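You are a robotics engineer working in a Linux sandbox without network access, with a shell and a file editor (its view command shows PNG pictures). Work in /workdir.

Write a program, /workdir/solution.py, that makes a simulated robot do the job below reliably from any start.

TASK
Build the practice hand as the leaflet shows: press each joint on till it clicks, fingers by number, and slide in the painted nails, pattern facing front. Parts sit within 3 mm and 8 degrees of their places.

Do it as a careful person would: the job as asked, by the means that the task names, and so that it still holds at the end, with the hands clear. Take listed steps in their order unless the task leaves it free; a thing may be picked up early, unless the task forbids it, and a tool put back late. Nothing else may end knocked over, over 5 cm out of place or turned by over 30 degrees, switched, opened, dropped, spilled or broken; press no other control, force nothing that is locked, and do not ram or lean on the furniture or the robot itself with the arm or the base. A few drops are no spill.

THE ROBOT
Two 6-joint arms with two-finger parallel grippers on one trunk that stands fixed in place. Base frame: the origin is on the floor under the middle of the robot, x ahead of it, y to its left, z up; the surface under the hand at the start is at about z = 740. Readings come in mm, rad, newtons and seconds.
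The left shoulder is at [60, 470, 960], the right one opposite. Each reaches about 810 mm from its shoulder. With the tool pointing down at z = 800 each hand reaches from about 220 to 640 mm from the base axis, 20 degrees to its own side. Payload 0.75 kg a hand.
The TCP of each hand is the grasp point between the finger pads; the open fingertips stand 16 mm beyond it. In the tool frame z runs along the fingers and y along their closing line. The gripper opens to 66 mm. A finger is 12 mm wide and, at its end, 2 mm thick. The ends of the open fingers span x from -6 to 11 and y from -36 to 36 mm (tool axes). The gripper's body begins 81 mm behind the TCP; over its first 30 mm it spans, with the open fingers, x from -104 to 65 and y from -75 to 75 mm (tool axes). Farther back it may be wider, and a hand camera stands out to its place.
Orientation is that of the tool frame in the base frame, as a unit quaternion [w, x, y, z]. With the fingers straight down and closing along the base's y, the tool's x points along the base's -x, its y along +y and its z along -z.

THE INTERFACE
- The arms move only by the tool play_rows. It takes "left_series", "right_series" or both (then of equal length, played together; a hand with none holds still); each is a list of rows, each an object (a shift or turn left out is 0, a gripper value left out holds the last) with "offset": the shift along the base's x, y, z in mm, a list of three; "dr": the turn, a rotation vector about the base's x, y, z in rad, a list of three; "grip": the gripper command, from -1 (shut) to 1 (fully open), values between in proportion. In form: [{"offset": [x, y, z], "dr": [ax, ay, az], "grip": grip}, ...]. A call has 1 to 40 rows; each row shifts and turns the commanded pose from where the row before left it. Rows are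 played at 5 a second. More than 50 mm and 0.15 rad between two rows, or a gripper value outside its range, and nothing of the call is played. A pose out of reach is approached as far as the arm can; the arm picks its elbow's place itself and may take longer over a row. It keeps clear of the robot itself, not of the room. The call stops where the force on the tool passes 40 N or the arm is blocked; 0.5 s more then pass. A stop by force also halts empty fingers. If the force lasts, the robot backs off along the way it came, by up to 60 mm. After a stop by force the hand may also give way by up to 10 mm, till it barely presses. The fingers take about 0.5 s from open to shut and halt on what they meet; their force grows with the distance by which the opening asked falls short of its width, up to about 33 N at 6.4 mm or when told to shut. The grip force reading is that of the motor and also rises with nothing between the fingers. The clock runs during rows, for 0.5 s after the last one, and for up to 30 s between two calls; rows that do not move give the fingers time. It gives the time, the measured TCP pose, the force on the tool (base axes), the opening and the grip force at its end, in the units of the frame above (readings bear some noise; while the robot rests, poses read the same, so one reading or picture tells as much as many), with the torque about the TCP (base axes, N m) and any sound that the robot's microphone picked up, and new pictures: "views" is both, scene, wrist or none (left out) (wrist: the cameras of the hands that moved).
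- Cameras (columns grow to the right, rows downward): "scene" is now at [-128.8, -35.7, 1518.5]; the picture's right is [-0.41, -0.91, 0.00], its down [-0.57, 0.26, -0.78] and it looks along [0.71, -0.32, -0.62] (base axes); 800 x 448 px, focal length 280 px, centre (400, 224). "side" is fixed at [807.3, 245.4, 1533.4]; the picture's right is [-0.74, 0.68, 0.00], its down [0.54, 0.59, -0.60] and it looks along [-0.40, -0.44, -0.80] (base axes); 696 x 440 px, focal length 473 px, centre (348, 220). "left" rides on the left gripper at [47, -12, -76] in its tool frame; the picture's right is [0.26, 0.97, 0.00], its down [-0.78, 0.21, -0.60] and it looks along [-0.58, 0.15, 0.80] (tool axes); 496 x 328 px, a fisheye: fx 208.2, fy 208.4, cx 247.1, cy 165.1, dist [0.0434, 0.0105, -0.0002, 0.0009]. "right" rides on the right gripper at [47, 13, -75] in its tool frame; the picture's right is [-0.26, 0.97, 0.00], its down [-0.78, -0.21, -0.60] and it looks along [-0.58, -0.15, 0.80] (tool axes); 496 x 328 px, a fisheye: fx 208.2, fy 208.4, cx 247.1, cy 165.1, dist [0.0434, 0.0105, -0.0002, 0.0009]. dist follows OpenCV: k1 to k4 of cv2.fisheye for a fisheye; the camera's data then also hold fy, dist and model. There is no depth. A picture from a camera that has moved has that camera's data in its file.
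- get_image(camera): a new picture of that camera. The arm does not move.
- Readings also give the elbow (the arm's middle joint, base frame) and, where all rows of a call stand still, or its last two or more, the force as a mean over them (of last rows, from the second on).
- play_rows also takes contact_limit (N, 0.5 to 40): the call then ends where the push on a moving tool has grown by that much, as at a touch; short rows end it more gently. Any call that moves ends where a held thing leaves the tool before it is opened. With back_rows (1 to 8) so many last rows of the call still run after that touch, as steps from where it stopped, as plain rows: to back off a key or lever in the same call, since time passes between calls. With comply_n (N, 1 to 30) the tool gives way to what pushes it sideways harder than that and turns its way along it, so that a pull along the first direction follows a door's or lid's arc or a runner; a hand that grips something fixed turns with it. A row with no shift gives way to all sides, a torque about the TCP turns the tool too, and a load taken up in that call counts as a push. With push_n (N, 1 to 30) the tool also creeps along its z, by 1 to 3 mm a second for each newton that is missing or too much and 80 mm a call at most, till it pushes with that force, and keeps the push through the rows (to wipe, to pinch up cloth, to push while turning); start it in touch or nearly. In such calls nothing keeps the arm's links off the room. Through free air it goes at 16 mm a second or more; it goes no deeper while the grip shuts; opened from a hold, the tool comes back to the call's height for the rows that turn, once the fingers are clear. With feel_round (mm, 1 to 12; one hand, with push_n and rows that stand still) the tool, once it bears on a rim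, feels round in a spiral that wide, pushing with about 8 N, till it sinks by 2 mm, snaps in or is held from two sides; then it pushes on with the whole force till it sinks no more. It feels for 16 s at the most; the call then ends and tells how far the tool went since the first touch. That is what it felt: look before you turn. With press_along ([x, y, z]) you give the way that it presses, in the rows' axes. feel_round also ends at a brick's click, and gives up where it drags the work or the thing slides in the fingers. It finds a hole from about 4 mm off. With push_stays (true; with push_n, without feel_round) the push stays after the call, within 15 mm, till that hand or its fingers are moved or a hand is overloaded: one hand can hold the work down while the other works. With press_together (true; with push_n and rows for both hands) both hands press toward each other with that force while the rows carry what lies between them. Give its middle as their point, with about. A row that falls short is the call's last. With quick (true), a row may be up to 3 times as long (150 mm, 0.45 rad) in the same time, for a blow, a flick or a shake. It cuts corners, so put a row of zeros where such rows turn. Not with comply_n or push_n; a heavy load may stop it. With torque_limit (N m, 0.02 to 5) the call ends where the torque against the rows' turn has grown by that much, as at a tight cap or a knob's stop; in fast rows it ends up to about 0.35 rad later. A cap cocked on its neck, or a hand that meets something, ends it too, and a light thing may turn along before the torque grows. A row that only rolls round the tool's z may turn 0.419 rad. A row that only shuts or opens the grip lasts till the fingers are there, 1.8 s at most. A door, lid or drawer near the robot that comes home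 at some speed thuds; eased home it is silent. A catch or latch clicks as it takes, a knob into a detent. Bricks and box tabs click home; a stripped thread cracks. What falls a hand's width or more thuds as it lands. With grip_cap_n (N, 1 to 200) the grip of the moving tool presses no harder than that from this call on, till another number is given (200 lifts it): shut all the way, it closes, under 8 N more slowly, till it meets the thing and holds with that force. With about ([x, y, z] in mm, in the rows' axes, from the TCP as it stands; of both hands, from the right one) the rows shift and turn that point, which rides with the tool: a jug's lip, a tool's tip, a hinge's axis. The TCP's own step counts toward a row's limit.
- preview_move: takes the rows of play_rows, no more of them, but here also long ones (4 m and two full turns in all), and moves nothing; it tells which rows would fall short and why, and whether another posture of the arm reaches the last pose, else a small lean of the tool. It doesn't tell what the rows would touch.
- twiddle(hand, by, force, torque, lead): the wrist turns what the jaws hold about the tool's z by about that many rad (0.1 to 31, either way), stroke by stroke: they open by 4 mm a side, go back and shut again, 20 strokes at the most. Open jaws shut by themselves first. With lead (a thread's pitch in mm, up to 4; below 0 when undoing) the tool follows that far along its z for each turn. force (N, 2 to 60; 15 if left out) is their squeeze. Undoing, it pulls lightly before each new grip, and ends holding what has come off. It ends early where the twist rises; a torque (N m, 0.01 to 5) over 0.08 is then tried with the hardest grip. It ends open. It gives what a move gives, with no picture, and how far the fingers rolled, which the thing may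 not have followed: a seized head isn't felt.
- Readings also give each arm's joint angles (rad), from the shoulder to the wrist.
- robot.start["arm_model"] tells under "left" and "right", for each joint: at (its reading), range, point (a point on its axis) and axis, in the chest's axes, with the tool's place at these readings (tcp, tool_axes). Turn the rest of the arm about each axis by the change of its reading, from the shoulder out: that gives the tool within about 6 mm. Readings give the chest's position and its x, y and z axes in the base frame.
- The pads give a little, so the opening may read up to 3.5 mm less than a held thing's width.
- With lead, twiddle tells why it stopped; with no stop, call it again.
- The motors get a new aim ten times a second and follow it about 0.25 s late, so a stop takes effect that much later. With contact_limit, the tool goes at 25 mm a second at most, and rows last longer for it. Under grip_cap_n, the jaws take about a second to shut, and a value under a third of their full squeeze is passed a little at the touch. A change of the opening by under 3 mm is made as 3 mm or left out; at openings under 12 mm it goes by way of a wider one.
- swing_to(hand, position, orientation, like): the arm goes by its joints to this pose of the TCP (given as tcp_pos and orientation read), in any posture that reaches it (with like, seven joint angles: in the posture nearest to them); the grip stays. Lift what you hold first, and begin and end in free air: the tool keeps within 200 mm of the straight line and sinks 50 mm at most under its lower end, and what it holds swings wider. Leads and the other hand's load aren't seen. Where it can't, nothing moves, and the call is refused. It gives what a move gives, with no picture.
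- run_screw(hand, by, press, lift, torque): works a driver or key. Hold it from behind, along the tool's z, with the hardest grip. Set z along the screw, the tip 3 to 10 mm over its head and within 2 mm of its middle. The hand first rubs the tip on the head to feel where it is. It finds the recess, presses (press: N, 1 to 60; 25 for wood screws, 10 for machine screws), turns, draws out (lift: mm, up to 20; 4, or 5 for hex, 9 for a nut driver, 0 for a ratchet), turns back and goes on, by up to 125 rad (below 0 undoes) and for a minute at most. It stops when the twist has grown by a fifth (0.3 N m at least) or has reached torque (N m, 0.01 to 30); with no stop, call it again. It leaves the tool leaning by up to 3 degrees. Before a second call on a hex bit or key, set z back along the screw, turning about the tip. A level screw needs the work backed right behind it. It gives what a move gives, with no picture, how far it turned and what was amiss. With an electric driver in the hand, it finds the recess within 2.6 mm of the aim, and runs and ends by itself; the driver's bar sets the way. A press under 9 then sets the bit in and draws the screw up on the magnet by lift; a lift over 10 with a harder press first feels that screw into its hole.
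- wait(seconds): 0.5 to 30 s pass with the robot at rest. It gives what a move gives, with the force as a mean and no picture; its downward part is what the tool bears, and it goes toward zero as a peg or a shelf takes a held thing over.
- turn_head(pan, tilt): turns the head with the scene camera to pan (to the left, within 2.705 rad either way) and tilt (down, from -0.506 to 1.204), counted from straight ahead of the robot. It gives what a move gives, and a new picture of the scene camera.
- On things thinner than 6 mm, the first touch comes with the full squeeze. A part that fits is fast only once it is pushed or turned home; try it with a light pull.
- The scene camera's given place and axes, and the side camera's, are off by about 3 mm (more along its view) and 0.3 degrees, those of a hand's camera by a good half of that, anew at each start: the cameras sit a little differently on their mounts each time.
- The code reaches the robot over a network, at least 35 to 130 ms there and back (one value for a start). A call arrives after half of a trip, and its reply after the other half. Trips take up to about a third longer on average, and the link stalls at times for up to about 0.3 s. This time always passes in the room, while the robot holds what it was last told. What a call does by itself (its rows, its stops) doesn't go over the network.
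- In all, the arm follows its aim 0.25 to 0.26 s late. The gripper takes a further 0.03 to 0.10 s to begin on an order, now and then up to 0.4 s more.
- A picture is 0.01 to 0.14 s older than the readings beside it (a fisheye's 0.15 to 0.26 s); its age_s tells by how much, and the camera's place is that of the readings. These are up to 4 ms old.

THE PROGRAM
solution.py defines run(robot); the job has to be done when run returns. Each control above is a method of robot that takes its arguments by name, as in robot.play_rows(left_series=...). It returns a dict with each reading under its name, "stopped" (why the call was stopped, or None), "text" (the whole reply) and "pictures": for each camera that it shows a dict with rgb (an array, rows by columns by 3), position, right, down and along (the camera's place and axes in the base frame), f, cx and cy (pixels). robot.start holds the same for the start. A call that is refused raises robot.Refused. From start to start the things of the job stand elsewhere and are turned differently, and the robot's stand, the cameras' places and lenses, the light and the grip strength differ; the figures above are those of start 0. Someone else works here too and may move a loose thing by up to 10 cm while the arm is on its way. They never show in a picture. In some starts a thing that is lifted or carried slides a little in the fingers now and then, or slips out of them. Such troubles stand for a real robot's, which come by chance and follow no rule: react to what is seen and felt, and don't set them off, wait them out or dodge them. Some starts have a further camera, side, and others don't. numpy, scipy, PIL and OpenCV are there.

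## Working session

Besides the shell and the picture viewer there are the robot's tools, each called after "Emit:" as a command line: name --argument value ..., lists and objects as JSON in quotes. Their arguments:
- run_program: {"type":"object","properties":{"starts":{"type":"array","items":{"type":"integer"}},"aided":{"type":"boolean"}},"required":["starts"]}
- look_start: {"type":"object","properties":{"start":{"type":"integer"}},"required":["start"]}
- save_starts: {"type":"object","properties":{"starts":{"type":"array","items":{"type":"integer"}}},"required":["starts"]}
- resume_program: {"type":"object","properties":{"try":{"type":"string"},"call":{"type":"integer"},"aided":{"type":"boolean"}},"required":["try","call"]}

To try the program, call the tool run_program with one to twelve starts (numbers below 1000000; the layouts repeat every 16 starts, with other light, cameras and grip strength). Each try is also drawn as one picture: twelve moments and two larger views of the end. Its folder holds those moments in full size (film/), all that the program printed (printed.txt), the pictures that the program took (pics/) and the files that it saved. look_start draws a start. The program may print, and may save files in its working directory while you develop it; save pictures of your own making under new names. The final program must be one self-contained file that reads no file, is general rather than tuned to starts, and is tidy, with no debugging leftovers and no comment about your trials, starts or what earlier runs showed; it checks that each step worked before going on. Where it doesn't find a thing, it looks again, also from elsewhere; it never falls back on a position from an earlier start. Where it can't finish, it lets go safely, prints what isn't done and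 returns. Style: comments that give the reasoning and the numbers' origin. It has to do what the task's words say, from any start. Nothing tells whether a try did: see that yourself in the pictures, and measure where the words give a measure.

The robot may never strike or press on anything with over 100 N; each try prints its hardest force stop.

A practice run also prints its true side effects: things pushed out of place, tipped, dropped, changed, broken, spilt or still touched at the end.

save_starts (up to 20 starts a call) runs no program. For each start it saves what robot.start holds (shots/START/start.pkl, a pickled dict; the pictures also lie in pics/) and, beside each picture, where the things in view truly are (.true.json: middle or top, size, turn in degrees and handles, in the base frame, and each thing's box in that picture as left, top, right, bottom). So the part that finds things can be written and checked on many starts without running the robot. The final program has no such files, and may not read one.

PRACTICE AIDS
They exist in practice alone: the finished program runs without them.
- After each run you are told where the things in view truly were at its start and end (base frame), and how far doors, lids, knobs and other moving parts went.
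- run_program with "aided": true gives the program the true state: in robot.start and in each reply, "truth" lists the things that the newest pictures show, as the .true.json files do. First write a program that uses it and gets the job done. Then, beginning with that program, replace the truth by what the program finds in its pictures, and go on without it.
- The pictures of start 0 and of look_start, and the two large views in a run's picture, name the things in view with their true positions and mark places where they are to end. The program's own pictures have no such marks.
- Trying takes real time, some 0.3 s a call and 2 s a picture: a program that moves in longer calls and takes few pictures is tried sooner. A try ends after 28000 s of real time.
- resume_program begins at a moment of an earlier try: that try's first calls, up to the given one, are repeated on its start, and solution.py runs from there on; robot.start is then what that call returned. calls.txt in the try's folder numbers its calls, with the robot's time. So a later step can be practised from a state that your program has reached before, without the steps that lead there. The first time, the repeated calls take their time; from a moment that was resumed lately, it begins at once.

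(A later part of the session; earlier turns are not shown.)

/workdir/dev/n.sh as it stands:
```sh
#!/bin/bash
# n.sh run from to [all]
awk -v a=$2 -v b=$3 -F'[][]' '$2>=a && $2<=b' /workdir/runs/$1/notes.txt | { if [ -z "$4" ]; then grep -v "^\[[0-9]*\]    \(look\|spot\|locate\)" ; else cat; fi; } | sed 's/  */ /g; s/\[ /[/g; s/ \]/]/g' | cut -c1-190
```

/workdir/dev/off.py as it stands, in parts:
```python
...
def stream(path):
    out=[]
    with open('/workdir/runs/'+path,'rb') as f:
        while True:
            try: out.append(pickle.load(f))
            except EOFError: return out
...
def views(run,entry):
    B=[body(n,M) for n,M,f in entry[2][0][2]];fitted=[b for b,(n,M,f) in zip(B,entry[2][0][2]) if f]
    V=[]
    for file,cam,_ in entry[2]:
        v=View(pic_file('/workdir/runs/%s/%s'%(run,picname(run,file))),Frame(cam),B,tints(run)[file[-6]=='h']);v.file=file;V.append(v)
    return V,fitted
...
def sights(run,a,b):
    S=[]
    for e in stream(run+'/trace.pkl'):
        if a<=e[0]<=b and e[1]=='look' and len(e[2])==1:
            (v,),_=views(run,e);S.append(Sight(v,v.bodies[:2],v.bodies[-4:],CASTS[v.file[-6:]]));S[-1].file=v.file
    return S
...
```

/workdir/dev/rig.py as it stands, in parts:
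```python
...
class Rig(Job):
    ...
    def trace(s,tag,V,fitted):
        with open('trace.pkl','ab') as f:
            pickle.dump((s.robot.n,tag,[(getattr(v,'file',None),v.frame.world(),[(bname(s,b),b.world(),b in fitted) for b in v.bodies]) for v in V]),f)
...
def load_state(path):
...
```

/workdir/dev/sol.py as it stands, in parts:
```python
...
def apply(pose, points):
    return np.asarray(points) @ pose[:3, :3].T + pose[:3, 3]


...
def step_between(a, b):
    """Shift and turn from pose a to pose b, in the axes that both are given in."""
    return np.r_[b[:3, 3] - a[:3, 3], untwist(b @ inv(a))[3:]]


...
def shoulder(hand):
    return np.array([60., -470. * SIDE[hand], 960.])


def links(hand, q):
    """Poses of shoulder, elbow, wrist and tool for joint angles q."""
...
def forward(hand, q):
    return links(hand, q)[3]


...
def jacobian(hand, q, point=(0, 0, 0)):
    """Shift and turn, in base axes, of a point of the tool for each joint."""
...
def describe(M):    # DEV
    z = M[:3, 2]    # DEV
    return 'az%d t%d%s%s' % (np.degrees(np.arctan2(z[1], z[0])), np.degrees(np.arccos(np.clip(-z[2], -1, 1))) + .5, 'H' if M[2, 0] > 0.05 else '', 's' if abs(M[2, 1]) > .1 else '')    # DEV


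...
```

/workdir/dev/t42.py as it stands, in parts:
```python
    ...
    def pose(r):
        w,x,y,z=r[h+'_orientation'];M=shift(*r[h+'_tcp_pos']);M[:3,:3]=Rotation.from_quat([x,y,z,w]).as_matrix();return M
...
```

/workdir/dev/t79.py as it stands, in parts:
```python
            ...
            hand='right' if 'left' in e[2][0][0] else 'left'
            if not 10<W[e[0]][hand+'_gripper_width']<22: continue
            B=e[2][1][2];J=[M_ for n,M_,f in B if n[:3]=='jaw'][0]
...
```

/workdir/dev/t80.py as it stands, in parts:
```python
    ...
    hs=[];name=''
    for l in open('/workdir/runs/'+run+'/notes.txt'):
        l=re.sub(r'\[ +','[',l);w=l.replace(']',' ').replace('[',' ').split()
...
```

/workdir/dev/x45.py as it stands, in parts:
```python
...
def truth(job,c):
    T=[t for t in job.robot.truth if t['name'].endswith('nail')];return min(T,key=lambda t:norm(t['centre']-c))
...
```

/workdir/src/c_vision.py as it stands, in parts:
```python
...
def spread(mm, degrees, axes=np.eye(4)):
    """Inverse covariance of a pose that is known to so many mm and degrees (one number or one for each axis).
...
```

```bash
cd /workdir/dev; cat > t82.py <<'E'
from off import *
run,hand,a,b=sys.argv[1],sys.argv[2],int(sys.argv[3]),int(sys.argv[4]);last=None
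f=sorted(x for x in os.listdir('/workdir/runs/'+run) if x[0]=='s' and x.endswith('pkl') and int(x[1:5])>=b)[0]
print('bands',load_state(run+'/'+f).arms[hand=='left'].bands*1000)
for n,k,kw,r in stream(run+'/calls.pkl'):
    q=np.delete(r[hand+'_joint angles'],2)
    if a<=n<=b and hand+'_series' in kw:
        d=sum(np.r_[x.get('offset',[0,0,0]),x.get('dr',[0,0,0])] for x in kw[hand+'_series'])
        if norm(d)>0: print(n,'asked',np.round(np.linalg.solve(jacobian(hand,q),d)*1000,1),'got',np.round((q-last)*1000,1))
    last=q
print(q)
E
python t82.py 050_start21 left 590 641; ./n.sh 050_start21 695 705 all | cut -c1-150
```

```text
bands [12.84 23.71 15.63  3.5   3.   10.  ]
590 asked [ 13.2 -27.9  23.2  -4.   -5.   13.6] got [ 4.  2.  8. -2. -4. 10.]
591 asked [-12.3  11.4   5.6   6.   -4.9 -21.2] got [  0.   0.   4.   2.  -3. -14.]
592 asked [-3.4  1.5  5.8  2.1 -3.3 -7.6] got [-6.  0.  5.  3. -2. -7.]
593 asked [ 15.8 -12.    3.7  -5.3  -4.   18.1] got [ 7. -2. 12. -1. -9.  6.]
594 asked [-14.   13.5   3.3   6.4  -3.5 -22.4] got [ -3.  -2.   4.   3.  -1. -11.]
595 asked [-0.1  2.5  9.8  2.5 -9.2 -8.5] got [  0.   0.   9.   2. -11. -12.]
596 asked [-0.1 -4.9  9.   0.9 -3.  -2.9] got [0. 0. 0. 0. 0. 0.]
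597 asked [-0.  -4.3  8.7  0.9 -3.3 -3. ] got [-2.  2. 17.  2. -5. -7.]
598 asked [ 12.2  -3.3   9.4  -1.4 -12.5   5.5] got [ 2.  0.  7.  0. -9.  0.]
599 asked [ 1.3  2.2  9.2  2.2 -9.5 -6.9] got [  2.   0.   9.   0. -12.   2.]
600 asked [-12.9   5.2   9.1   5.8  -2.2 -20.3] got [ -4.  -2.  19.   8.  -5. -27.]
601 asked [ 12.5  -0.2   9.7  -0.4 -15.4   3.3] got [  2.   0.   3.   0. -13.   2.]
602 asked [-12.4   6.1   9.6   6.3  -3.5 -20.9] got [  0.   0.  18.   6.  -8. -16.]
605 asked [ -0.5  21.7 -23.3  -0.3   1.5   0.7] got [ 0.  4. -5.  0. -2. -2.]
606 asked [ 11.5 -25.6  21.8  -3.2  -4.8  11.8] got [ 0.  1.  7.  0. -4.  5.]
607 asked [ 0.3  4.1  6.2  2.6 -7.9 -7.1] got [  0.  -1.   5.   0. -10.   0.]
608 asked [ 0.  -1.9  5.7  1.  -2.9 -2.7] got [ 0. -4. 10.  3. -5. -5.]
609 asked [-12.3   7.9   7.8   6.5  -3.3 -21. ] got [ -2.   0.   4.   5.  -2. -19.]
610 asked [ 11.5 -11.1   5.9  -3.6  -3.9  12.8] got [ 0. -3. 10.  4. -7.  2.]
611 asked [ 0.1 -3.3  5.7  0.7 -1.9 -1.7] got [0. 0. 0. 0. 0. 0.]
612 asked [ 0.3 -2.4  8.6  1.6 -4.8 -4.2] got [ 0. -2.  2.  0.  0.  0.]
615 asked [ -6.8  23.2 -53.2  -8.3  24.7  16.1] got [  0.   2. -31.  -7.  28.  13.]
616 asked [ 25.8 -52.7 -65.3 -89.   39.8 152.7] got [ 23. -30. -60. -99.  28. 158.]
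619 asked [ -27.9  500.2 -941.3   29.9  440.   177.3] got [ -21.  149. -286.   55.  189.  -44.]
622 asked [  -1.   120.3 -231.8   -9.3   86.7   70.7] got [ 0.  3. -3.  0.  1.  0.]
623 asked [  10.6   69.5 -132.    -8.4   41.6   48.2] got [ 0.  7. -9.  0. -5.  2.]
624 asked [   2.4   57.2 -107.6   -5.3   37.4   34.2] got [ 0.  7. -2.  0. -5.  0.]
625 asked [  0.5  17.4 -32.   -1.4  10.9   9.7] got [ 0.  2. -3.  0.  2.  1.]
626 asked [  0.1   9.5 -13.9  -0.4   3.3   2.9] got [ 0.  7. -6. -1. -2.  2.]
627 asked [ 0.1 -3.4 -5.5 -0.8  6.8  5.8] got [  2.   5. -10.   0.   5.   4.]
628 asked [-13.9  13.4  -6.3   4.3   3.3 -15.3] got [-2.  5. -2.  1.  2. -9.]
629 asked [ 14.7 -38.1  65.   -1.5 -30.   -5.9] got [ 2.  2. -5.  0.  0.  7.]
630 asked [-15.1   5.6  15.6   5.9  -6.8 -25.3] got [ -6.  -3.  19.   2.  -9. -16.]
631 asked [ 16.8 -40.6  70.6  -1.4 -33.7  -6.4] got [ 9. -2.  5.  0. -7.  4.]
632 asked [-18.6  20.3 -16.    5.1   8.5 -17.2] got [ -9.   7.  -1.   0.   0. -11.]
633 asked [ 18.7 -51.2 103.9   3.  -52.4 -19.9] got [  7. -25. 101.   4. -54. -26.]
636 asked [-18.5   4.    2.4   4.7   7.  -18.6] got [ -9.  -7.  22.   7.  -3. -24.]
637 asked [ 15.9  -6.8  17.3  -1.8 -18.2   5.4] got [  6.  -5.   9.   1. -13.   1.]
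638 asked [-16.8   9.2   3.7   5.3   1.2 -21.7] got [ -6.  -5.  19.  11.  -7. -19.]
639 asked [ 14.2 -17.9  26.7  -1.4 -16.    5. ] got [  0. -14.  28.   0. -15.   2.]
640 asked [ 0.4 -3.8 13.8  1.6 -7.8 -6.4] got [ 0. -4.  9.  0. -6. -2.]
641 asked [ 0.1 -4.2 15.   1.9 -8.2 -7.3] got [  2. -15.  33.   3. -17. -16.]
[-0.01 -0.55  2.1   0.01  1.41 -0.01]
[695] tip [390. -160. 757.6] right 0.3 az-15 t45 [1.1 -0. 20.]
[697] look r board 133/170 stand 32/36 [-0.5 -0.5 -0. 0. -0.1 0.1] stand [-6.7 3.6 -3.7]
[697] locate tip 66/78 [-2.2 -0.5 0.2 -0.1 -0.1 -0.8] [53, -22, -26, -23, -14, 14, 18, 49, 48, -20, -4, -32]
[702] gripped 16.8 [-0.2 0.3 0.2 -0.6 0. -0.2] [-0.6 -3.7 2.9]
[704] look r board 32/32 stand 38/44 [-0. 0.2 0.1 -0.1 -0.1 -0.1] stand [-6.7 3.6 -3.7]
[704] locate tip 44/51 [0.4 -0.2 0.2 -0.1 2.5 0.9] [36, 3, -18, -30, -12, 1, -1, 16, 10, 0, 0, -17]
[704] in hand [0.8 0.2 -0.6 -0.7 -2.3 -0.6]
```

```bash
cd /workdir/dev; cat > t83.py <<'E'
"""roll errors of held round parts for several priors"""
from off import *
for run in sys.argv[1:]:
    C=stream(run+'/calls.pkl');truth={n:r['truth'] for n,k,kw,r in C if r.get('truth')};W={n:r for n,k,kw,r in C}
    picks=[int(l[1:l.index(']')]) for l in open('/workdir/runs/'+run+'/notes.txt') if '] in hand' in l]
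    TR=stream(run+'/trace.pkl');rows={}
    for e in TR:
        if e[1]=='look' and len(e[2])==2:
            hand='right' if 'left' in e[2][0][0] else 'left'
            if not 15<W[e[0]][hand+'_gripper_width']<22: continue
            n=max(k for k in picks if k<e[0])
            if len(rows.get(n,[]))>=3: continue
            pk=[x for x in TR if x[1]=='locate' and x[0]==n][-1];pre=[x for x in TR if x[1]=='locate' and x[0]<n][-1]
            (name,M0),=[(a,M) for a,M,f in pk[2][0][2] if f];J0=[M_ for a,M_,f in pk[2][0][2] if a[:3]=='jaw'][0]
            if name[:3] not in('tip','fin'): continue
            V,F=views(run,e);J=[M_ for a,M_,f in e[2][1][2] if a[:3]=='jaw'][0]
            home=J@inv(J0)@M0;p=min([b for b in V[0].bodies if b.name==name],key=lambda b:norm(b.pose[:3,3]-home[:3,3]))
            V[1].bodies=V[0].bodies
            c=apply(p.pose,(0,0,p.length/2));T=truth.get(e[0],[])+truth.get(e[0]-1,[]);t=min(T,key=lambda t:norm(t['centre']-c),default=None)
            if t is None or norm(t['centre']-c)>8 or norm(step_between(home,p.pose)[3:5])>.15: continue
            err=lambda M:round((np.degrees(np.arctan2(M[1,0],M[0,0]))-t['yaw']+180)%360-180)
            out=[err(home),err(p.pose)]
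            for s in 7,3,2,1.3:
                p.pose=home;Fit(V,[p],{p:spread(1.5,(4,4,s))},(6,4,3,2));out.append(err(p.pose))
            rows.setdefault(n,[]).append(out)
            if max(map(abs,out))>3: print(run,e[0],name,out)
    A=np.abs(sum(rows.values(),[]));print(len(A),A.mean(0))
E
python t83.py 045_start23 045_start24 050_start21 050_start22
```

```text
045_start23 207 finger 1 [-7, -11, -1, -5, -7, -7]
045_start23 210 finger 1 [-8, -10, -2, -6, -7, -8]
045_start23 217 finger 1 [-8, -10, -1, -6, -7, -8]
045_start23 593 tip [-11, -11, -5, -10, -11, -11]
045_start23 596 tip [-12, -11, -6, -10, -11, -11]
045_start23 610 tip [-12, -11, -6, -11, -11, -11]
17 [4.53 4.71 2.18 3.82 4.06 4.41]
045_start24 569 tip [-4, -2, -2, -3, -4, -4]
045_start24 739 tip [-2, -2, -4, -2, -2, -2]
29 [1.38 1.31 1.28 1.38 1.31 1.34]
050_start21 586 tip [3, 8, 2, 2, 2, 2]
050_start21 589 tip [2, 5, 0, 1, 2, 2]
050_start21 908 tip [13, 7, 11, 12, 12, 13]
050_start21 911 tip [12, 8, 11, 12, 12, 12]
050_start21 914 tip [12, 8, 11, 12, 12, 12]
30 [2.4  2.2  2.   1.93 2.13 2.2 ]
050_start22 436 tip [177, 176, 174, 176, 176, 176]
050_start22 448 tip [176, 175, 173, 175, 176, 176]
050_start22 850 tip [0, 2, 5, 1, 0, 0]
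050_start22 969 tip [1, 1, 4, 2, 1, 1]
30 [12.57 12.57 12.87 12.53 12.43 12.47]
```

```bash
cd /workdir; dev/n.sh 050_start22 0 1000 | grep -v "^\[[0-9]*\] \(to\|bear\|seat\|miss\|check\|watch\|gripped\|in hand\|put\) " | grep -v "heard: snap" | cut -c1-150 | sed -n '1,12p;34,140p'
```

```text
[36] found cuff [474.1 87.3 758.7]
[36] found palm [586.2 126.9 790.3]
[36] found tip [456.9 -43.4 756.3] lying
[36] found tip [516.7 -126.3 757.6] lying
[36] found tip [628.5 -177.9 757.2] lying
[36] found tip [635.1 -267.4 756.7] lying
[36] found finger 1 [397.8 -283.7 748.6] lying
[36] found finger 2 [473.7 -154.9 769.9]
[36] found tip [486.1 -361.7 749.1] lying
[36] found finger 3 [474.1 -315.2 774.5]
[36] found finger 4 [473.8 -195. 771.9]
[36] found finger 5 [473.8 -235.1 765.5]
[317] finger 4 [473.8 -195. 771.9] right 0.7 az89 t37 [0.2 -0. 28.1]
[353] on finger 4 [0.1 -0.3 0.7 0.7 -0. 0.8] click
[356] ===== finger 5 t=716
[356] finger 5 [473.8 -235.1 765.5] right 0.0 az74 t30 [-0.5 0.1 20.1]
[397] on finger 5 [-0.1 -0.2 0.6 -0.3 -0.7 0.2] click
[400] ===== tip 1 t=793
[400] tip [516.7 -126.3 757.6] right 5.1 az79 t30H [-0. -7.8 5.5]
[417] tip [390. 40. 748.8] left 2.6 az-90 t30H [-0. -7.8 22.5]
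[448] held up [0.2 -1.3 32.2] [1.2 0.3 -0. 1.8 2.6 1.7]
[450] REFUSED 3.0
[458] ===== tip 1 t=906
[458] tip [628.5 -177.9 757.2] right 12.5 az55 t16s [1.5 13.3 19.3] makeshift
[479] tip [345. 40. 748.8] left 3.8 az45 t30H [0. 7.8 28.5]
[483] replan 0.2 inf [5. -1.1 -0.5 13.3 12.8 -0.8]
[483] tip [348.4 40.6 748.6] left 5.5 az50 t30H [-2. 7.5 28.5]
[502] tip [390. 40. 757.6] left 0.9 az0 t45 [-1.1 0. 20.]
[548] on tip 1 [1.1 0.4 0.8 1.7 -1.3 0.2] click
[551] ===== tip 5 t=1108
[551] tip [486.1 -361.7 749.1] right 7.1 az91 t0 [3.6 13. 17.1] makeshift
[572] tip [390. -160. 748.8] right 2.8 az90 t45 [0. 10.3 19.3]
[591] tip [390. -160. 757.6] right 0.3 az0 t45 [1.1 -0. 20.]
[638] on tip 5 [-0.1 -0.3 -0.1 0.4 2.1 -0.3] click
[641] ===== tip 2 t=1287
[641] tip [635.1 -267.4 756.7] right 7.1 az-5 t10 [-1. 13.4 20.4] makeshift
[658] tip [390. -160. 748.8] right 3.7 az-45 t45 [0. 10.3 25.3]
[661] TROUBLE the tip is not where it was
[663] ===== tip 2 t=1337
[671] found tip [399.9 -156.7 748.] lying
[671] tip [399.9 -156.7 748.] right 4.1 az-8 t38H [0. 6.5 23.5]
[690] tip [390. -160. 757.6] right 1.5 az0 t45 [1.1 -0. 20.]
[701] TEXT ['right hand out of reach, approached as far as the arm can: row 24 (row 24: the arm is stretched; short by 8.0 mm and 0.052 rad)'] None
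[701] TROUBLE the right hand was stopped: out of reach
[703] ===== tip 2 t=1424
[709] TROUBLE the tip lies askew in the jaws
[711] ===== tip 2 t=1439
[719] tip [390. -160. 757.6] right 1.1 az-45 t45 [1.1 -0. 20.]
[729] TEXT ['right hand out of reach, approached as far as the arm can: row 23 (row 23: the arm is stretched; short by 10.0 mm and 0.07 rad)'] None
[729] TROUBLE the right hand was stopped: out of reach
[731] ===== tip 2 t=1485
[764] held up [-0.3 -0.2 11.4] [0.2 -0.3 -0. -2.2 0.5 0.6]
[790] held up [0.1 -0.1 11.] [0.1 0.1 -0. -1.9 0. 1.5]
[792] REFUSED 4.0
[800] ===== tip 2 t=1599
[800] tip [456.9 -43.4 756.3] right 6.2 az7 t10H [0.1 12. 8.] makeshift
[816] tip [345. -260. 748.8] right 3.9 az-59 t53 [0. 9.4 26.7]
[832] tip [390. -260. 757.6] right 1.3 az104 t52 [1.8 -0. 19.8]
[875] on tip 2 [0.2 -0.9 0.5 1.9 1.1 -2.] click
[878] ===== tip 4 t=1758
[878] tip [390. -160. 757.6] right 0.6 az-45 t45 [1.1 -0. 26.]
[919] on tip 4 [-0.1 -0.2 0.3 0.5 0. -2.1] click
[922] ===== tip 3 t=1845
[922] tip [390. -60. 757.6] right 1.0 az0 t45 [1.1 -0. 20.]
[925] replan 0.0 inf [2.6 -2. 0.4 -0.7 -0. -174.6]
[925] tip [390.4 -62.1 758.1] right 3.5 az-175 t0 [3.5 0. 19.]
[941] tip [390. -60. 757.6] right 1.0 az89 t52 [1.8 -0. 19.8]
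[981] on tip 3 [-1. -0.3 0.5 0.2 0.2 0.1] click
[984] ===== nail 1 t=1969
[984] nail 1 [604. -234.6 769.] right 5.8 az90 t52 [5.7 -0. 40.9]
[996] TEXT ['heard: thud'] None
[996] DROPPED nail 1 [592.6 -91.6 950.1]
[996] TROUBLE dropped on purpose
[998] ===== nail 1 t=1997
```

```bash
cd /workdir/dev; cat > t84.py <<'E'
from off import *
run,hand,a,b=sys.argv[1],sys.argv[2],int(sys.argv[3]),int(sys.argv[4]);last=None;cmd=None
for n,k,kw,r in stream(run+'/calls.pkl'):
    q=np.delete(r[hand+'_joint angles'],2)
    if a<=n<=b and hand+'_series' in kw and norm(q-last)>.003:
        W=links(hand,q)[2][:3,3];T=forward(hand,q)
        print(n,len(kw[hand+'_series']),q,'span %.0f'%norm(W-shoulder(hand)),T[:3,3].round(),describe(T))
    last=q
E
python t84.py 050_start22 right 698 740; ./n.sh 050_start22 698 712 all | cut -c1-150;  ./n.sh 050_start22 400 437 all | grep "locate" | cut -c1-150;  python off.py 050_start22 402 403 419 420 421 436 -t locate -s 3 -z 55 -c 4
```

```text
698 4 [ 1.05  0.66  1.95 -1.31  0.72  2.38] span 388 [ 384. -158.  758.] az-9 t43
699 6 [ 1.05  0.6   1.96 -1.25  0.73  2.31] span 385 [ 383. -160.  777.] az-9 t43
701 31 [ 0.59  0.89  0.25  0.62  1.36 -0.83] span 606 [ 535.  -17. 1101.] az81 t50
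702 4 [ 0.59  0.9   0.24  0.62  1.36 -0.84] span 606 [ 536.  -16. 1100.] az81 t51
704 8 [ 0.58  0.9   0.68  0.69  1.16 -1.07] span 588 [543. -17. 955.] az88 t45
706 7 [ 0.58  0.94  0.47  0.66  1.25 -0.99] span 600 [546.  -8. 998.] az86 t47
713 30 [ 1.06  0.79  1.54 -0.75  1.25  2.28] span 474 [ 379. -163.  781.] az-50 t44
715 6 [ 1.04  0.8   1.54 -0.74  1.18  2.33] span 474 [ 385. -160.  768.] az-48 t41
716 5 [ 1.04  0.82  1.51 -0.73  1.19  2.33] span 479 [ 385. -158.  761.] az-49 t41
717 5 [ 1.04  0.82  1.53 -0.74  1.17  2.35] span 476 [ 386. -159.  757.] az-48 t41
718 4 [ 1.04  0.82  1.53 -0.74  1.16  2.35] span 475 [ 386. -159.  756.] az-47 t41
719 6 [ 1.04  0.77  1.54 -0.73  1.2   2.3 ] span 474 [ 386. -160.  780.] az-48 t41
720 7 [ 1.06  0.73  1.58 -0.78  1.19  2.33] span 466 [ 384. -159.  791.] az-44 t42
722 8 [ 1.05  0.79  1.54 -0.76  1.19  2.35] span 474 [ 386. -157.  773.] az-46 t42
723 6 [ 1.05  0.8   1.55 -0.76  1.17  2.39] span 472 [ 384. -158.  767.] az-46 t42
724 5 [ 1.05  0.82  1.53 -0.76  1.17  2.38] span 476 [ 386. -156.  760.] az-46 t42
725 5 [ 1.05  0.82  1.55 -0.77  1.16  2.39] span 472 [ 384. -159.  756.] az-46 t42
726 4 [ 1.05  0.82  1.55 -0.77  1.16  2.39] span 472 [ 384. -160.  756.] az-46 t42
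727 6 [ 1.05  0.78  1.56 -0.76  1.18  2.37] span 471 [ 385. -160.  776.] az-46 t42
729 29 [ 0.61  1.    0.29  0.57  1.38 -0.67] span 605 [ 538.  -10. 1009.] az86 t42s
730 4 [ 0.61  1.    0.28  0.58  1.38 -0.67] span 605 [ 538.   -9. 1013.] az86 t43s
732 8 [ 0.58  0.91  0.6   0.69  1.18 -1.  ] span 593 [546. -12. 975.] az87 t46
734 6 [ 0.58  0.93  0.57  0.69  1.2  -1.  ] span 595 [544.  -9. 972.] az88 t46
738 6 [ 0.58  0.9   0.62  0.7   1.17 -1.04] span 593 [547. -12. 979.] az87 t47
[698] gripped 16.8 [0.4 3.2 0.4 -0.5 -0.1 0.1] [-1.7 -1.8 2.5]
[700] look r board 35/36 stand 18/25 [0. -0.5 -0.5 0. -0.5 0.] stand [-0.3 -0.9 -0.2]
[700] locate tip 42/46 [0.3 0. 0.1 -0.2 1.6 -0.1] [37, 1, -22, -26, 0, 14, 3, 23, 12, 0, 3, -14]
[700] in hand [0.7 -0.1 -0.3 -0. -1.5 0.2]
[701] TEXT ['right hand out of reach, approached as far as the arm can: row 24 (row 24: the arm is stretched; short by 8.0 mm and 0.052 rad)'] None
[701] TROUBLE the right hand was stopped: out of reach
[703] ===== tip 2 t=1424
[705] look r board 42/42 tip 15/15 finger1 12/16 finger2 6/18 tip 24/24 finger3 52/58 finger4 18/43 [0.1 -0.2 -0.9 0.1 0.1 -0.1] stand [0.1 -0.8 -0.1]
[706] watch az-44 t48 160.0
[708] look l board 103/118 palm 55/76 tip 42/45 finger1 19/20 finger2 30/54 tip 29/34 finger3 30/46 finger4 27/33 finger5 20/24 [0.2 -0. -0.7 -0.1 0.1
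[709] locate tip 56/68 [-0.5 -0. -0.5 -1. -1.3 1.] [43, 3, -32, -32, -8, -6, 13, 23, 18, 0, -7, -24]
[709] look r board 153/168 palm 54/76 tip 76/80 finger1 25/25 finger2 54/77 tip 26/30 finger3 43/60 finger4 29/34 finger5 20/24 tip 53/67 [-0.3 -0.1 -
[709] miss [-0.6 -2.9 -19.4 0.9 0.1 -2.1]
[709] TROUBLE the tip lies askew in the jaws
[711] ===== tip 2 t=1439
[403] locate tip 52/55 [0.2 0. -0. 2.2 -0.1 -2.1] [48, 25, 2, -20, 24, 10, 17, 33, 32, 29, 13, 14]
[410] locate tip 41/45 [0.1 0.1 -0. 0.7 0.9 2.4] [36, 22, -11, -16, 12, 3, 0, 26, 26, 22, 0, 20]
[412] locate tip 42/46 [-0.1 -0.2 -0.1 -0.5 0.2 -0.1]
[420] locate tip 47/52 [-1.6 -0. 0.5 -0.9 -0.4 -3.] [41, 18, -8, -6, 18, 13, 19, 34, 35, 16, 10, 10]
[422] locate tip 100/107 [0.1 -0. 0.2 0.3 0.3 -2.3] [92, 60, 6, -1, 67, 42, 46, 83, 83, 59, 36, 36]
[422] locate tip 52/56 [-0. -0. 0. 0.1 0.2 -0.9]
[430] locate tip 47/48 [-0.1 -0.3 -0. 0. 0.6 -1.1] [45, 24, -2, -19, 14, 14, 11, 28, 21, 16, 21, 10]
[436] locate tip 54/60 [0. 0.3 0.1 1.5 -0.2 -1.1] [47, 30, 6, -21, 22, 10, 7, 34, 26, 23, 16, 14]
```

View /workdir/v/a.png

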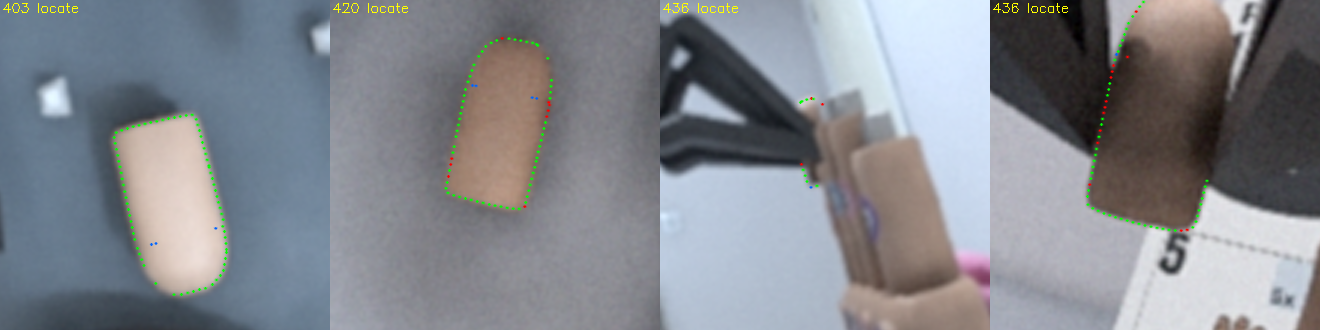

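```bash
cd /workdir; wc -l src/*.py; cat solution.py; ls
```

```text
   147 src/a_math.py
   227 src/b_shapes.py
   281 src/c_vision.py
   273 src/d_arm.py
   130 src/e_clearance.py
   276 src/f_parts.py
   274 src/g_finding.py
   194 src/h_bench.py
   186 src/i_scout.py
   333 src/j_hands.py
   181 src/k_job.py
  2502 total
import sys; sys.path.insert(0,'/workdir/dev')
from rig import go,dropping
def run(robot):
    dropping({1:.55,4:.75,5:.3})
    go(robot,most=6)
dev
pics
runs
shots
solution.py
src
start0
tools
v
```

```bash
cd /workdir; cat src/a_math.py src/b_shapes.py
```

```text
import functools
import itertools

import cv2
import numpy as np
from scipy.linalg import block_diag
from scipy.spatial.transform import Rotation

# ---------------------------------------------------------------- poses
# A pose is a 4 x 4 matrix in mm; the helpers also take stacks of them.

X, Y, Z = 0, 1, 2
UP = np.array([0., 0., 1.])
rad = np.radians
norm = np.linalg.norm


def turn(axis, angle):
    angle = np.asarray(angle, float)
    pose = np.zeros(angle.shape + (4, 4))
    i, j = (axis + 1) % 3, (axis + 2) % 3
    pose[..., 3, 3] = pose[..., axis, axis] = 1
    pose[..., i, i] = pose[..., j, j] = np.cos(angle)
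    pose[..., j, i] = np.sin(angle)
    pose[..., i, j] = -np.sin(angle)
    return pose


def shift(x=0., y=0., z=0.):
    place = np.stack(np.broadcast_arrays(x, y, z), -1)
    pose = np.tile(np.eye(4), place.shape[:-1] + (1, 1))
    pose[..., :3, 3] = place
    return pose


def inv(pose):
    back = pose.copy()
    back[..., :3, :3] = np.swapaxes(pose[..., :3, :3], -1, -2)
    back[..., :3, 3:] = -back[..., :3, :3] @ pose[..., :3, 3:]
    return back


def apply(pose, points):
    return np.asarray(points) @ pose[:3, :3].T + pose[:3, 3]


def apply_each(poses, point):
    return poses[:, :3, :3] @ point + poses[:, :3, 3]


def unit(vectors):
    return vectors / (norm(vectors, axis=-1, keepdims=True) + 1e-12)


def twist(six):
    """The pose made of a shift and a rotation vector."""
    pose = shift(*six[:3])
    pose[:3, :3] = Rotation.from_rotvec(six[3:]).as_matrix()
    return pose


def untwist(pose):
    return np.concatenate([pose[..., :3, 3], Rotation.from_matrix(pose[..., :3, :3]).as_rotvec()], -1)


def step_between(a, b):
    """Shift and turn from pose a to pose b, in the axes that both are given in."""
    return np.r_[b[:3, 3] - a[:3, 3], untwist(b @ inv(a))[3:]]


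def stepped(pose, six):
    moved = twist(np.r_[0, 0, 0, six[3:]]) @ pose
    moved[:3, 3] = pose[:3, 3] + six[:3]
    return moved


def leaning(azimuth, tilt, roll=0.):
    """Tool turned from straight down by tilt toward azimuth; at roll 0 its camera is on the low side."""
    return turn(Z, rad(azimuth)) @ turn(Y, np.pi - rad(tilt)) @ turn(Z, rad(roll))


def grid(*axes):
    """All combinations of the given values, one flat array for each axis."""
    return [a.ravel() for a in np.meshgrid(*axes, indexing='ij')]


# ---------------------------------------------------------------- kinematics
# Link lengths and limits are those of robot.start["arm_model"]; the left arm
# is the right one with joints 1, 4 and 6 counted the other way round.

SIDE = {'right': 1, 'left': -1}
UPPER_ARM, FOREARM, HAND, ELBOW_KINK = 305.9, 300.0, 199.6, 0.1957
# Limits for planning: joint 3 stops 0.3 rad short of a straight elbow and joint 5
# 0.3 rad short of a straight wrist, where rows could flip the posture.
LOWEST = np.array([-1.5, -1.5, ELBOW_KINK + 0.3, -2.4, 0.3, -2.85])
HIGHEST = np.array([2.2, 1.19, 2.8, 2.4, 2.1, 2.85])


def shoulder(hand):
    return np.array([60., -470. * SIDE[hand], 960.])


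def links(hand, q):
    """Poses of shoulder, elbow, wrist and tool for joint angles q."""
    q = np.moveaxis(np.asarray(q, float), -1, 0)
    side = SIDE[hand]
    base = shift(*shoulder(hand)) @ turn(Z, side * q[0])
    elbow = base @ turn(Y, q[1] + ELBOW_KINK) @ shift(z=UPPER_ARM)
    wrist = elbow @ turn(Y, q[2] - ELBOW_KINK) @ shift(z=FOREARM) @ turn(Z, side * q[3])
    return base, elbow, wrist, wrist @ turn(Y, q[4]) @ turn(Z, side * q[5]) @ shift(z=HAND)


def forward(hand, q):
    return links(hand, q)[3]


def inverse(hand, pose, longest=UPPER_ARM + FOREARM):
    """Joint angles with the elbow up and the wrist bent; the wrist stops short at longest from the shoulder."""
    side = SIDE[hand]
    wrist = pose[..., :3, 3] - HAND * pose[..., :3, 2] - shoulder(hand)
    span = np.minimum(norm(wrist, axis=-1), longest)
    azimuth = np.arctan2(wrist[..., Y], wrist[..., X])
    pitch = np.arccos(unit(wrist)[..., Z])

    def corner(near, far):
        return np.arccos(np.clip((near ** 2 + span ** 2 - far ** 2) / (2 * near * span), -1, 1))

    upper, lower = pitch - corner(UPPER_ARM, FOREARM), pitch + corner(FOREARM, UPPER_ARM)
    rest = turn(Y, -lower) @ turn(Z, -azimuth) @ pose
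    return np.stack([side * azimuth, upper - ELBOW_KINK, lower - upper + ELBOW_KINK,
                     side * np.arctan2(rest[..., 1, 2], rest[..., 0, 2]),
                     np.arccos(np.clip(rest[..., 2, 2], -1, 1)),
                     side * np.arctan2(rest[..., 2, 1], -rest[..., 2, 0])], -1)


def spare(q):
    """How far (rad) the nearest joint is from its planning limit."""
    return np.minimum(q - LOWEST, HIGHEST - q).min(-1)


def jacobian(hand, q, point=(0, 0, 0)):
    """Shift and turn, in base axes, of a point of the tool for each joint."""
    base, elbow, wrist, tool = links(hand, q)
    side = SIDE[hand]
    axes = np.array([side * UP, base[:3, Y], base[:3, Y], side * wrist[:3, Z], wrist[:3, Y], side * tool[:3, Z]])
    pivots = np.array([m[:3, 3] for m in (base, base, elbow, wrist, wrist, wrist)])
    return np.c_[np.cross(axes, apply(tool, point) - pivots), axes].T


# ---------------------------------------------------------------- shapes

# Typical colours of the surfaces. They only decide which colour difference marks an edge.
PAINT = {'skin': (200, 150, 118), 'white': (205, 203, 200), 'board': (72, 84, 92), 'table': (145, 145, 150),
         'black': (55, 53, 55), 'steel': (105, 108, 112), 'green': (110, 150, 110), 'hole': (30, 25, 22),
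         'robot': (32, 32, 33), 'room': (170, 168, 168), 'grey': (165, 167, 170), 'orange': (190, 80, 45),
         'blue': (75, 135, 185), 'pink': (190, 85, 135), 'purple': (90, 45, 135)}
INK = {name: i for i, name in enumerate(PAINT)}


class Solid:
    """A convex solid lofted through rings of equally many points."""

    def __init__(self, rings, paint, ends=(True, True), drawn=True):
        rings = np.array(rings, float)
        self.rings, self.paint, self.drawn = rings, INK[paint], drawn
        self.points = rings.reshape(-1, 3)
        self.middle = (self.points.min(0) + self.points.max(0)) / 2
        self.radius = norm(self.points - self.middle, axis=1).max()
        ahead = np.roll(rings, -1, 1)
        caps = [np.cross(rings[i] - rings[i].mean(0), ahead[i] - rings[i].mean(0)).sum(0) for i in (0, -1)]
        normals = unit(np.vstack([np.cross(ahead[1:] - rings[:-1], rings[1:] - ahead[:-1]).reshape(-1, 3),
                                  -caps[0], caps[1]]))
        self.normals = normals * np.sign(normals[-1] @ (rings[-1].mean(0) - rings[0].mean(0)))
        self.offsets = (self.points @ self.normals.T).max(0)
        # An edge is two points and the two faces that meet there. An end that
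        # merges into another solid has no rim.
        corner = np.arange(len(self.points)).reshape(rings.shape[:2])
        face = corner[:-1]
        cap = np.full((1, rings.shape[1]), face.size)
        around = np.stack([corner, np.roll(corner, -1, 1), np.vstack([cap, face]), np.vstack([face, cap + 1])], -1)
        along = np.stack([corner[:-1], corner[1:], np.roll(face, 1, 1), face], -1)
        around = around[(0 if ends[0] else 1):(None if ends[1] else -1)]
        self.edges = np.vstack([around.reshape(-1, 4), along.reshape(-1, 4)])

    def outline(self, eye):
        """The edges between a face that looks at the eye and one that looks away."""
        facing = self.normals @ eye > self.offsets
        return self.edges[(facing[self.edges[:, 2]] != facing[self.edges[:, 3]]) & self.drawn, :2]

    def hit(self, eye, rays):
        """How far each ray goes till it enters the solid."""
        depth = np.full(len(rays), np.inf)
        to_middle = self.middle - eye
        ahead = rays @ to_middle
        near = np.nonzero((to_middle @ to_middle - ahead ** 2 < self.radius ** 2) & (ahead > -self.radius))[0]
        if len(near):
            slope = rays[near] @ self.normals.T
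            entering = slope <= -1e-9
            cut = (self.offsets - self.normals @ eye) / np.where(entering, slope, np.maximum(slope, 1e-9))
            first, last = np.where(entering, cut, -np.inf).max(1), np.where(entering, np.inf, cut).min(1)
            depth[near] = np.where((first < last) & (first > 0), first, np.inf)
        return depth

    def distance(self, points):
        """A lower bound of each point's distance; below 0 inside."""
        return (points @ self.normals.T - self.offsets).max(-1)

    def cloud(self, pitch):
        """Points on the surface, about pitch apart."""
        rings = np.concatenate([self.rings[:1].mean(1, keepdims=True) + 0 * self.rings[:1], self.rings,
                                self.rings[-1:].mean(1, keepdims=True) + 0 * self.rings[:1]])
        for _ in range(2):
            rings = np.concatenate([np.linspace(a, b, int(norm(b - a, axis=1).max() / pitch) + 2)
                                    for a, b in zip(rings, rings[1:])])
            rings = np.swapaxes(np.concatenate([rings, rings[:, :1]], 1), 0, 1)
        points = rings.reshape(-1, 3)
        return points[np.unique(np.round(points / pitch), axis=0, return_index=True)[1]]


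class Mark:
    """A patch of another colour on a surface; its corners go anticlockwise, seen from outside."""

    def __init__(self, points, normal, inner, outer, closed=True):
        self.points = np.array(points, float)
        self.normal = np.broadcast_to(np.array(normal, float), self.points.shape)
        self.inner, self.outer = INK[inner], INK[outer]
        corner = np.arange(len(self.points))
        self.edges = np.c_[corner, np.roll(corner, -1)][:None if closed else -1]

    def outline(self, eye):
        return self.edges[((unit(eye - self.points) * self.normal).sum(1) > 0.25)[self.edges[:, 0]]]


class Frame:
    """Something with a pose in its parent's axes and, mostly, shapes."""

    def __init__(self, pose, parent=None, shapes=()):
        self.pose, self.parent, self.shapes = pose, parent, list(shapes)
        self.solids = [shape for shape in self.shapes if isinstance(shape, Solid)]
        self.clouds = {}
        self.home = None    # the pose that it keeps near to, while it is held or fast on its parent

    def cloud(self, pitch):
        """Points on its solids, leaving out those as large as the board."""
        if pitch not in self.clouds:
            self.clouds[pitch] = np.vstack([solid.cloud(pitch) for solid in self.solids if solid.radius < 250])
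        return self.clouds[pitch]

    def world(self):
        return self.pose if self.parent is None else self.parent.world() @ self.pose

    def chain(self):
        return [self] + (self.parent.chain() if self.parent else [])

    def attach(self, parent):
        """Rides with another parent from now on, without moving."""
        pose = self.world()
        self.pose, self.parent = (pose if parent is None else inv(parent.world()) @ pose), parent


def oval(width, depth, z, power=2., x=0., count=24):
    angle = (np.arange(count) + 0.5) * 2 * np.pi / count
    ring = np.c_[np.cos(angle), np.sin(angle)]
    # The corners stand out a little, so that the polygon is as wide as the oval on average.
    ring = np.sign(ring) * np.abs(ring) ** (2 / power) * [width / 2, depth / 2] / np.cos(np.pi / count) ** 0.66
    return np.c_[ring + [x, 0], np.full(count, z)]


def dovetail(front, back, depth, z, x=0., y=0., inset=0.):
    """The keyed cross-section of all pegs and holes: wide side to the front."""
    a, b, d = front / 2 - 1.3 * inset, back / 2 - 0.75 * inset, depth / 2 - inset
    return np.array([[-a, -d, z], [a, -d, z], [b, d, z], [-b, d, z]]) + [x, y, 0]


def oblong(x0, x1, y0, y1, z):
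    return [[x0, y0, z], [x1, y0, z], [x1, y1, z], [x0, y1, z]]


def block(x0, x1, y0, y1, z0, z1, paint, drawn=True):
    return Solid([oblong(x0, x1, y0, y1, z0), oblong(x0, x1, y0, y1, z1)], paint, drawn=drawn)


# The kit. Each part's origin is the middle of its foot, with z up and y to the back.
# The sizes are those of the product, measured in close pictures of its parts.
COLOUR = {1: 'grey', 2: 'orange', 3: 'blue', 4: 'pink', 5: 'purple'}    # of label and nail, from the leaflet
FINGER_LENGTH = {1: 27.8, 2: 43.7, 3: 52.5, 4: 47.7, 5: 34.6}           # without the peg
PALM_SEAT = {1: (-73.2, 0., 52.1), **{n: ((n - 3.5) * 25.5, 0., 85.1) for n in (2, 3, 4, 5)}}
POCKET = shift(0, -4.1, 14)                                             # a nail's seat in its tip
PEG_HEIGHT, BOARD_THICKNESS = 9., 8.
HOLDERS = [(110. + 40 * k, y, 0.) for y in (-68., -5.) for k in range(5)]
RACK_SLOTS = [(110. + 40 * k, 62., 2.) for k in range(5)]


def peg(x, z):
    return Solid([dovetail(9, 5.1, 6.4, z + up, x, 0, inset) for up, inset in ((0, 0), (7.2, 0), (PEG_HEIGHT, 0.9))], 'white')


def board_shapes():
    holders = [Solid([dovetail(7.8, 3.9, 5.1, z, x, y) for z in (2.5, 6.1)], 'white', ends=(False, True))
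               for x, y, _ in HOLDERS]
    holders.append(block(-178.4, -162.4, 40, 50, 0, 10, 'white', drawn=False))    # the palm's
    return [block(-900, 900, -500, 600, -30, -BOARD_THICKNESS, 'table', drawn=False),
            block(-299.1, 299.1, -104.8, 104.3, -BOARD_THICKNESS, 0, 'board'),
            block(93.2, 287, 53.1, 73, 0, 11.6, 'white')] + holders


def stand_shapes():
    return [Solid([oval(d, d, z, count=48) for d, z in ((114.5, 0), (114.5, 15.1), (109.6, 17))], 'black'),
            Solid([dovetail(23.2, 12, 10.5, z, inset=inset) for z, inset in ((17, 0), (58, 0), (60, 1.5))], 'steel')]


def cuff_shapes():
    rings = [oval(57.1 - inset, 41.3 - inset, z, 2.24, count=36) for z, inset in ((0, 1.8), (1.8, 0), (20, 0), (21.7, 1.8))]
    return [Solid(rings, 'green'), Mark(dovetail(25.2, 16.3, 12.5, 21.7), UP, 'hole', 'green')]


def label(x, y, z, radius, n, bend=1e4):
    """The numbered dot on a front that curves back with the radius bend."""
    angle = np.arange(20) * np.pi / 10
    round_by = radius * np.cos(angle) / bend
    points = np.c_[x + bend * np.sin(round_by), y + bend * (1 - np.cos(round_by)), z + radius * np.sin(angle)]
    return Mark(points, np.c_[np.sin(round_by), -np.cos(round_by), 0 * angle], COLOUR[n] if n > 1 else 'white', 'skin')


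def palm_shapes():
    rings = [oval(*ring, count=32) for ring in (
        (54, 36.9, 0, 2), (56.2, 37.3, 11.4, 2), (91, 31.6, 41.3, 3.6), (100.6, 27, 62.4, 4.4),
        (102.6, 25.2, 81.7, 4.4), (99.7, 21.4, 85.1, 4.4))]
    ball = [oval(32.1, 29.4, 21.8, x=-33.9), oval(21.6, 20.5, 38.4, x=-67), oval(20.7, 19.8, 52.1, x=-73.2)]
    return ([Solid(rings[1:], 'skin', ends=(False, True)), Solid(rings[:2], 'skin', ends=(True, False)),
             Solid(ball, 'skin', ends=(False, True)), label(-62.2, -13.6, 38.2, 5.9, 1)]
            + [peg(x, z) for x, _, z in PALM_SEAT.values()]
            + [label(PALM_SEAT[n][0], -13.8, 74.6, 5.9, n) for n in (2, 3, 4, 5)])


def socket():
    return Mark(dovetail(11.3, 7, 7.6, 0)[::-1], -UP, 'hole', 'skin')


def finger_shapes(n):
    length = FINGER_LENGTH[n]
    return [Solid([oval(18.5, 17.8, 0, 2.15), oval(17.7, 16.6, length, 2.15)], 'skin'), peg(0, length), socket(),
            label(0, -9.3, 0.55 * length, 6, n, bend=9.4)]


def tip_shapes():
    def behind_bed(width, depth, y, z):
        """The part of an oval that lies behind the nail bed, which is flat at y = -2."""
        start = -np.arcsin(((2 + y) / (depth / 2)) ** (2.7 / 2))
        angle = np.linspace(start, np.pi - start, 15)
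        ring = np.c_[np.cos(angle), np.sin(angle)]
        return np.c_[np.sign(ring) * np.abs(ring) ** (2 / 2.7) * [width / 2, depth / 2] + [0, y], np.full(15, z)]

    return [Solid([oval(*ring, 2.7) for ring in ((17.2, 16.9, 0), (17.8, 17.5, 11), (18.4, 17.5, 23.4))], 'skin'),
            Solid([behind_bed(*ring) for ring in ((18.4, 17.5, 0, 23.4), (17, 16.4, 0, 29), (13.7, 12.4, 0.3, 33),
                                                  (8.6, 6.9, 0.6, 35.3))], 'skin', ends=(False, True)), socket(),
            Mark(np.roll(oblong(-7.1, 7.1, -6.2, -3.5, 23.4), 1, 0), (0, -0.6, 0.8), 'hole', 'skin', False)]


def nail_shapes(n):
    """A shell that is hollow behind, in three strips; its foot is rounded and its free end tapers."""
    def section(x):
        foot, top = {5.9: (3.9, 21.5), 4.75: (0.7, 38)}.get(abs(x), (0, 38))
        return [[x, 1.6 * (x / 6) ** 2 + y, z] for y, z in ((-0.95, foot), (-0.65, foot), (-0.65, top), (-0.95, top))]

    return [Solid([section(x) for x in strip], COLOUR[n], (strip[0] < -2, strip[2] > 2))
            for strip in ((-5.9, -4.75, -2), (-2, 0, 2), (2, 4.75, 5.9))]


def jaw_shapes(side):
    """A jaw is a pointed wedge; its pad lies at y = 0. The sizes are from its silhouettes."""
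    rings = [oblong(x0, x1, 0, side * thick, z) for z, x0, x1, thick in (
        (-81, -28, 29, 29), (-52, -28, 29, 27), (-15, -15, 17, 14), (5, -5.5, 11, 5.8), (16, 0.5, 7.5, 2))]
    return [Solid(rings[:3], 'robot', drawn=False), Solid(rings[2:], 'robot', drawn=False)]
```

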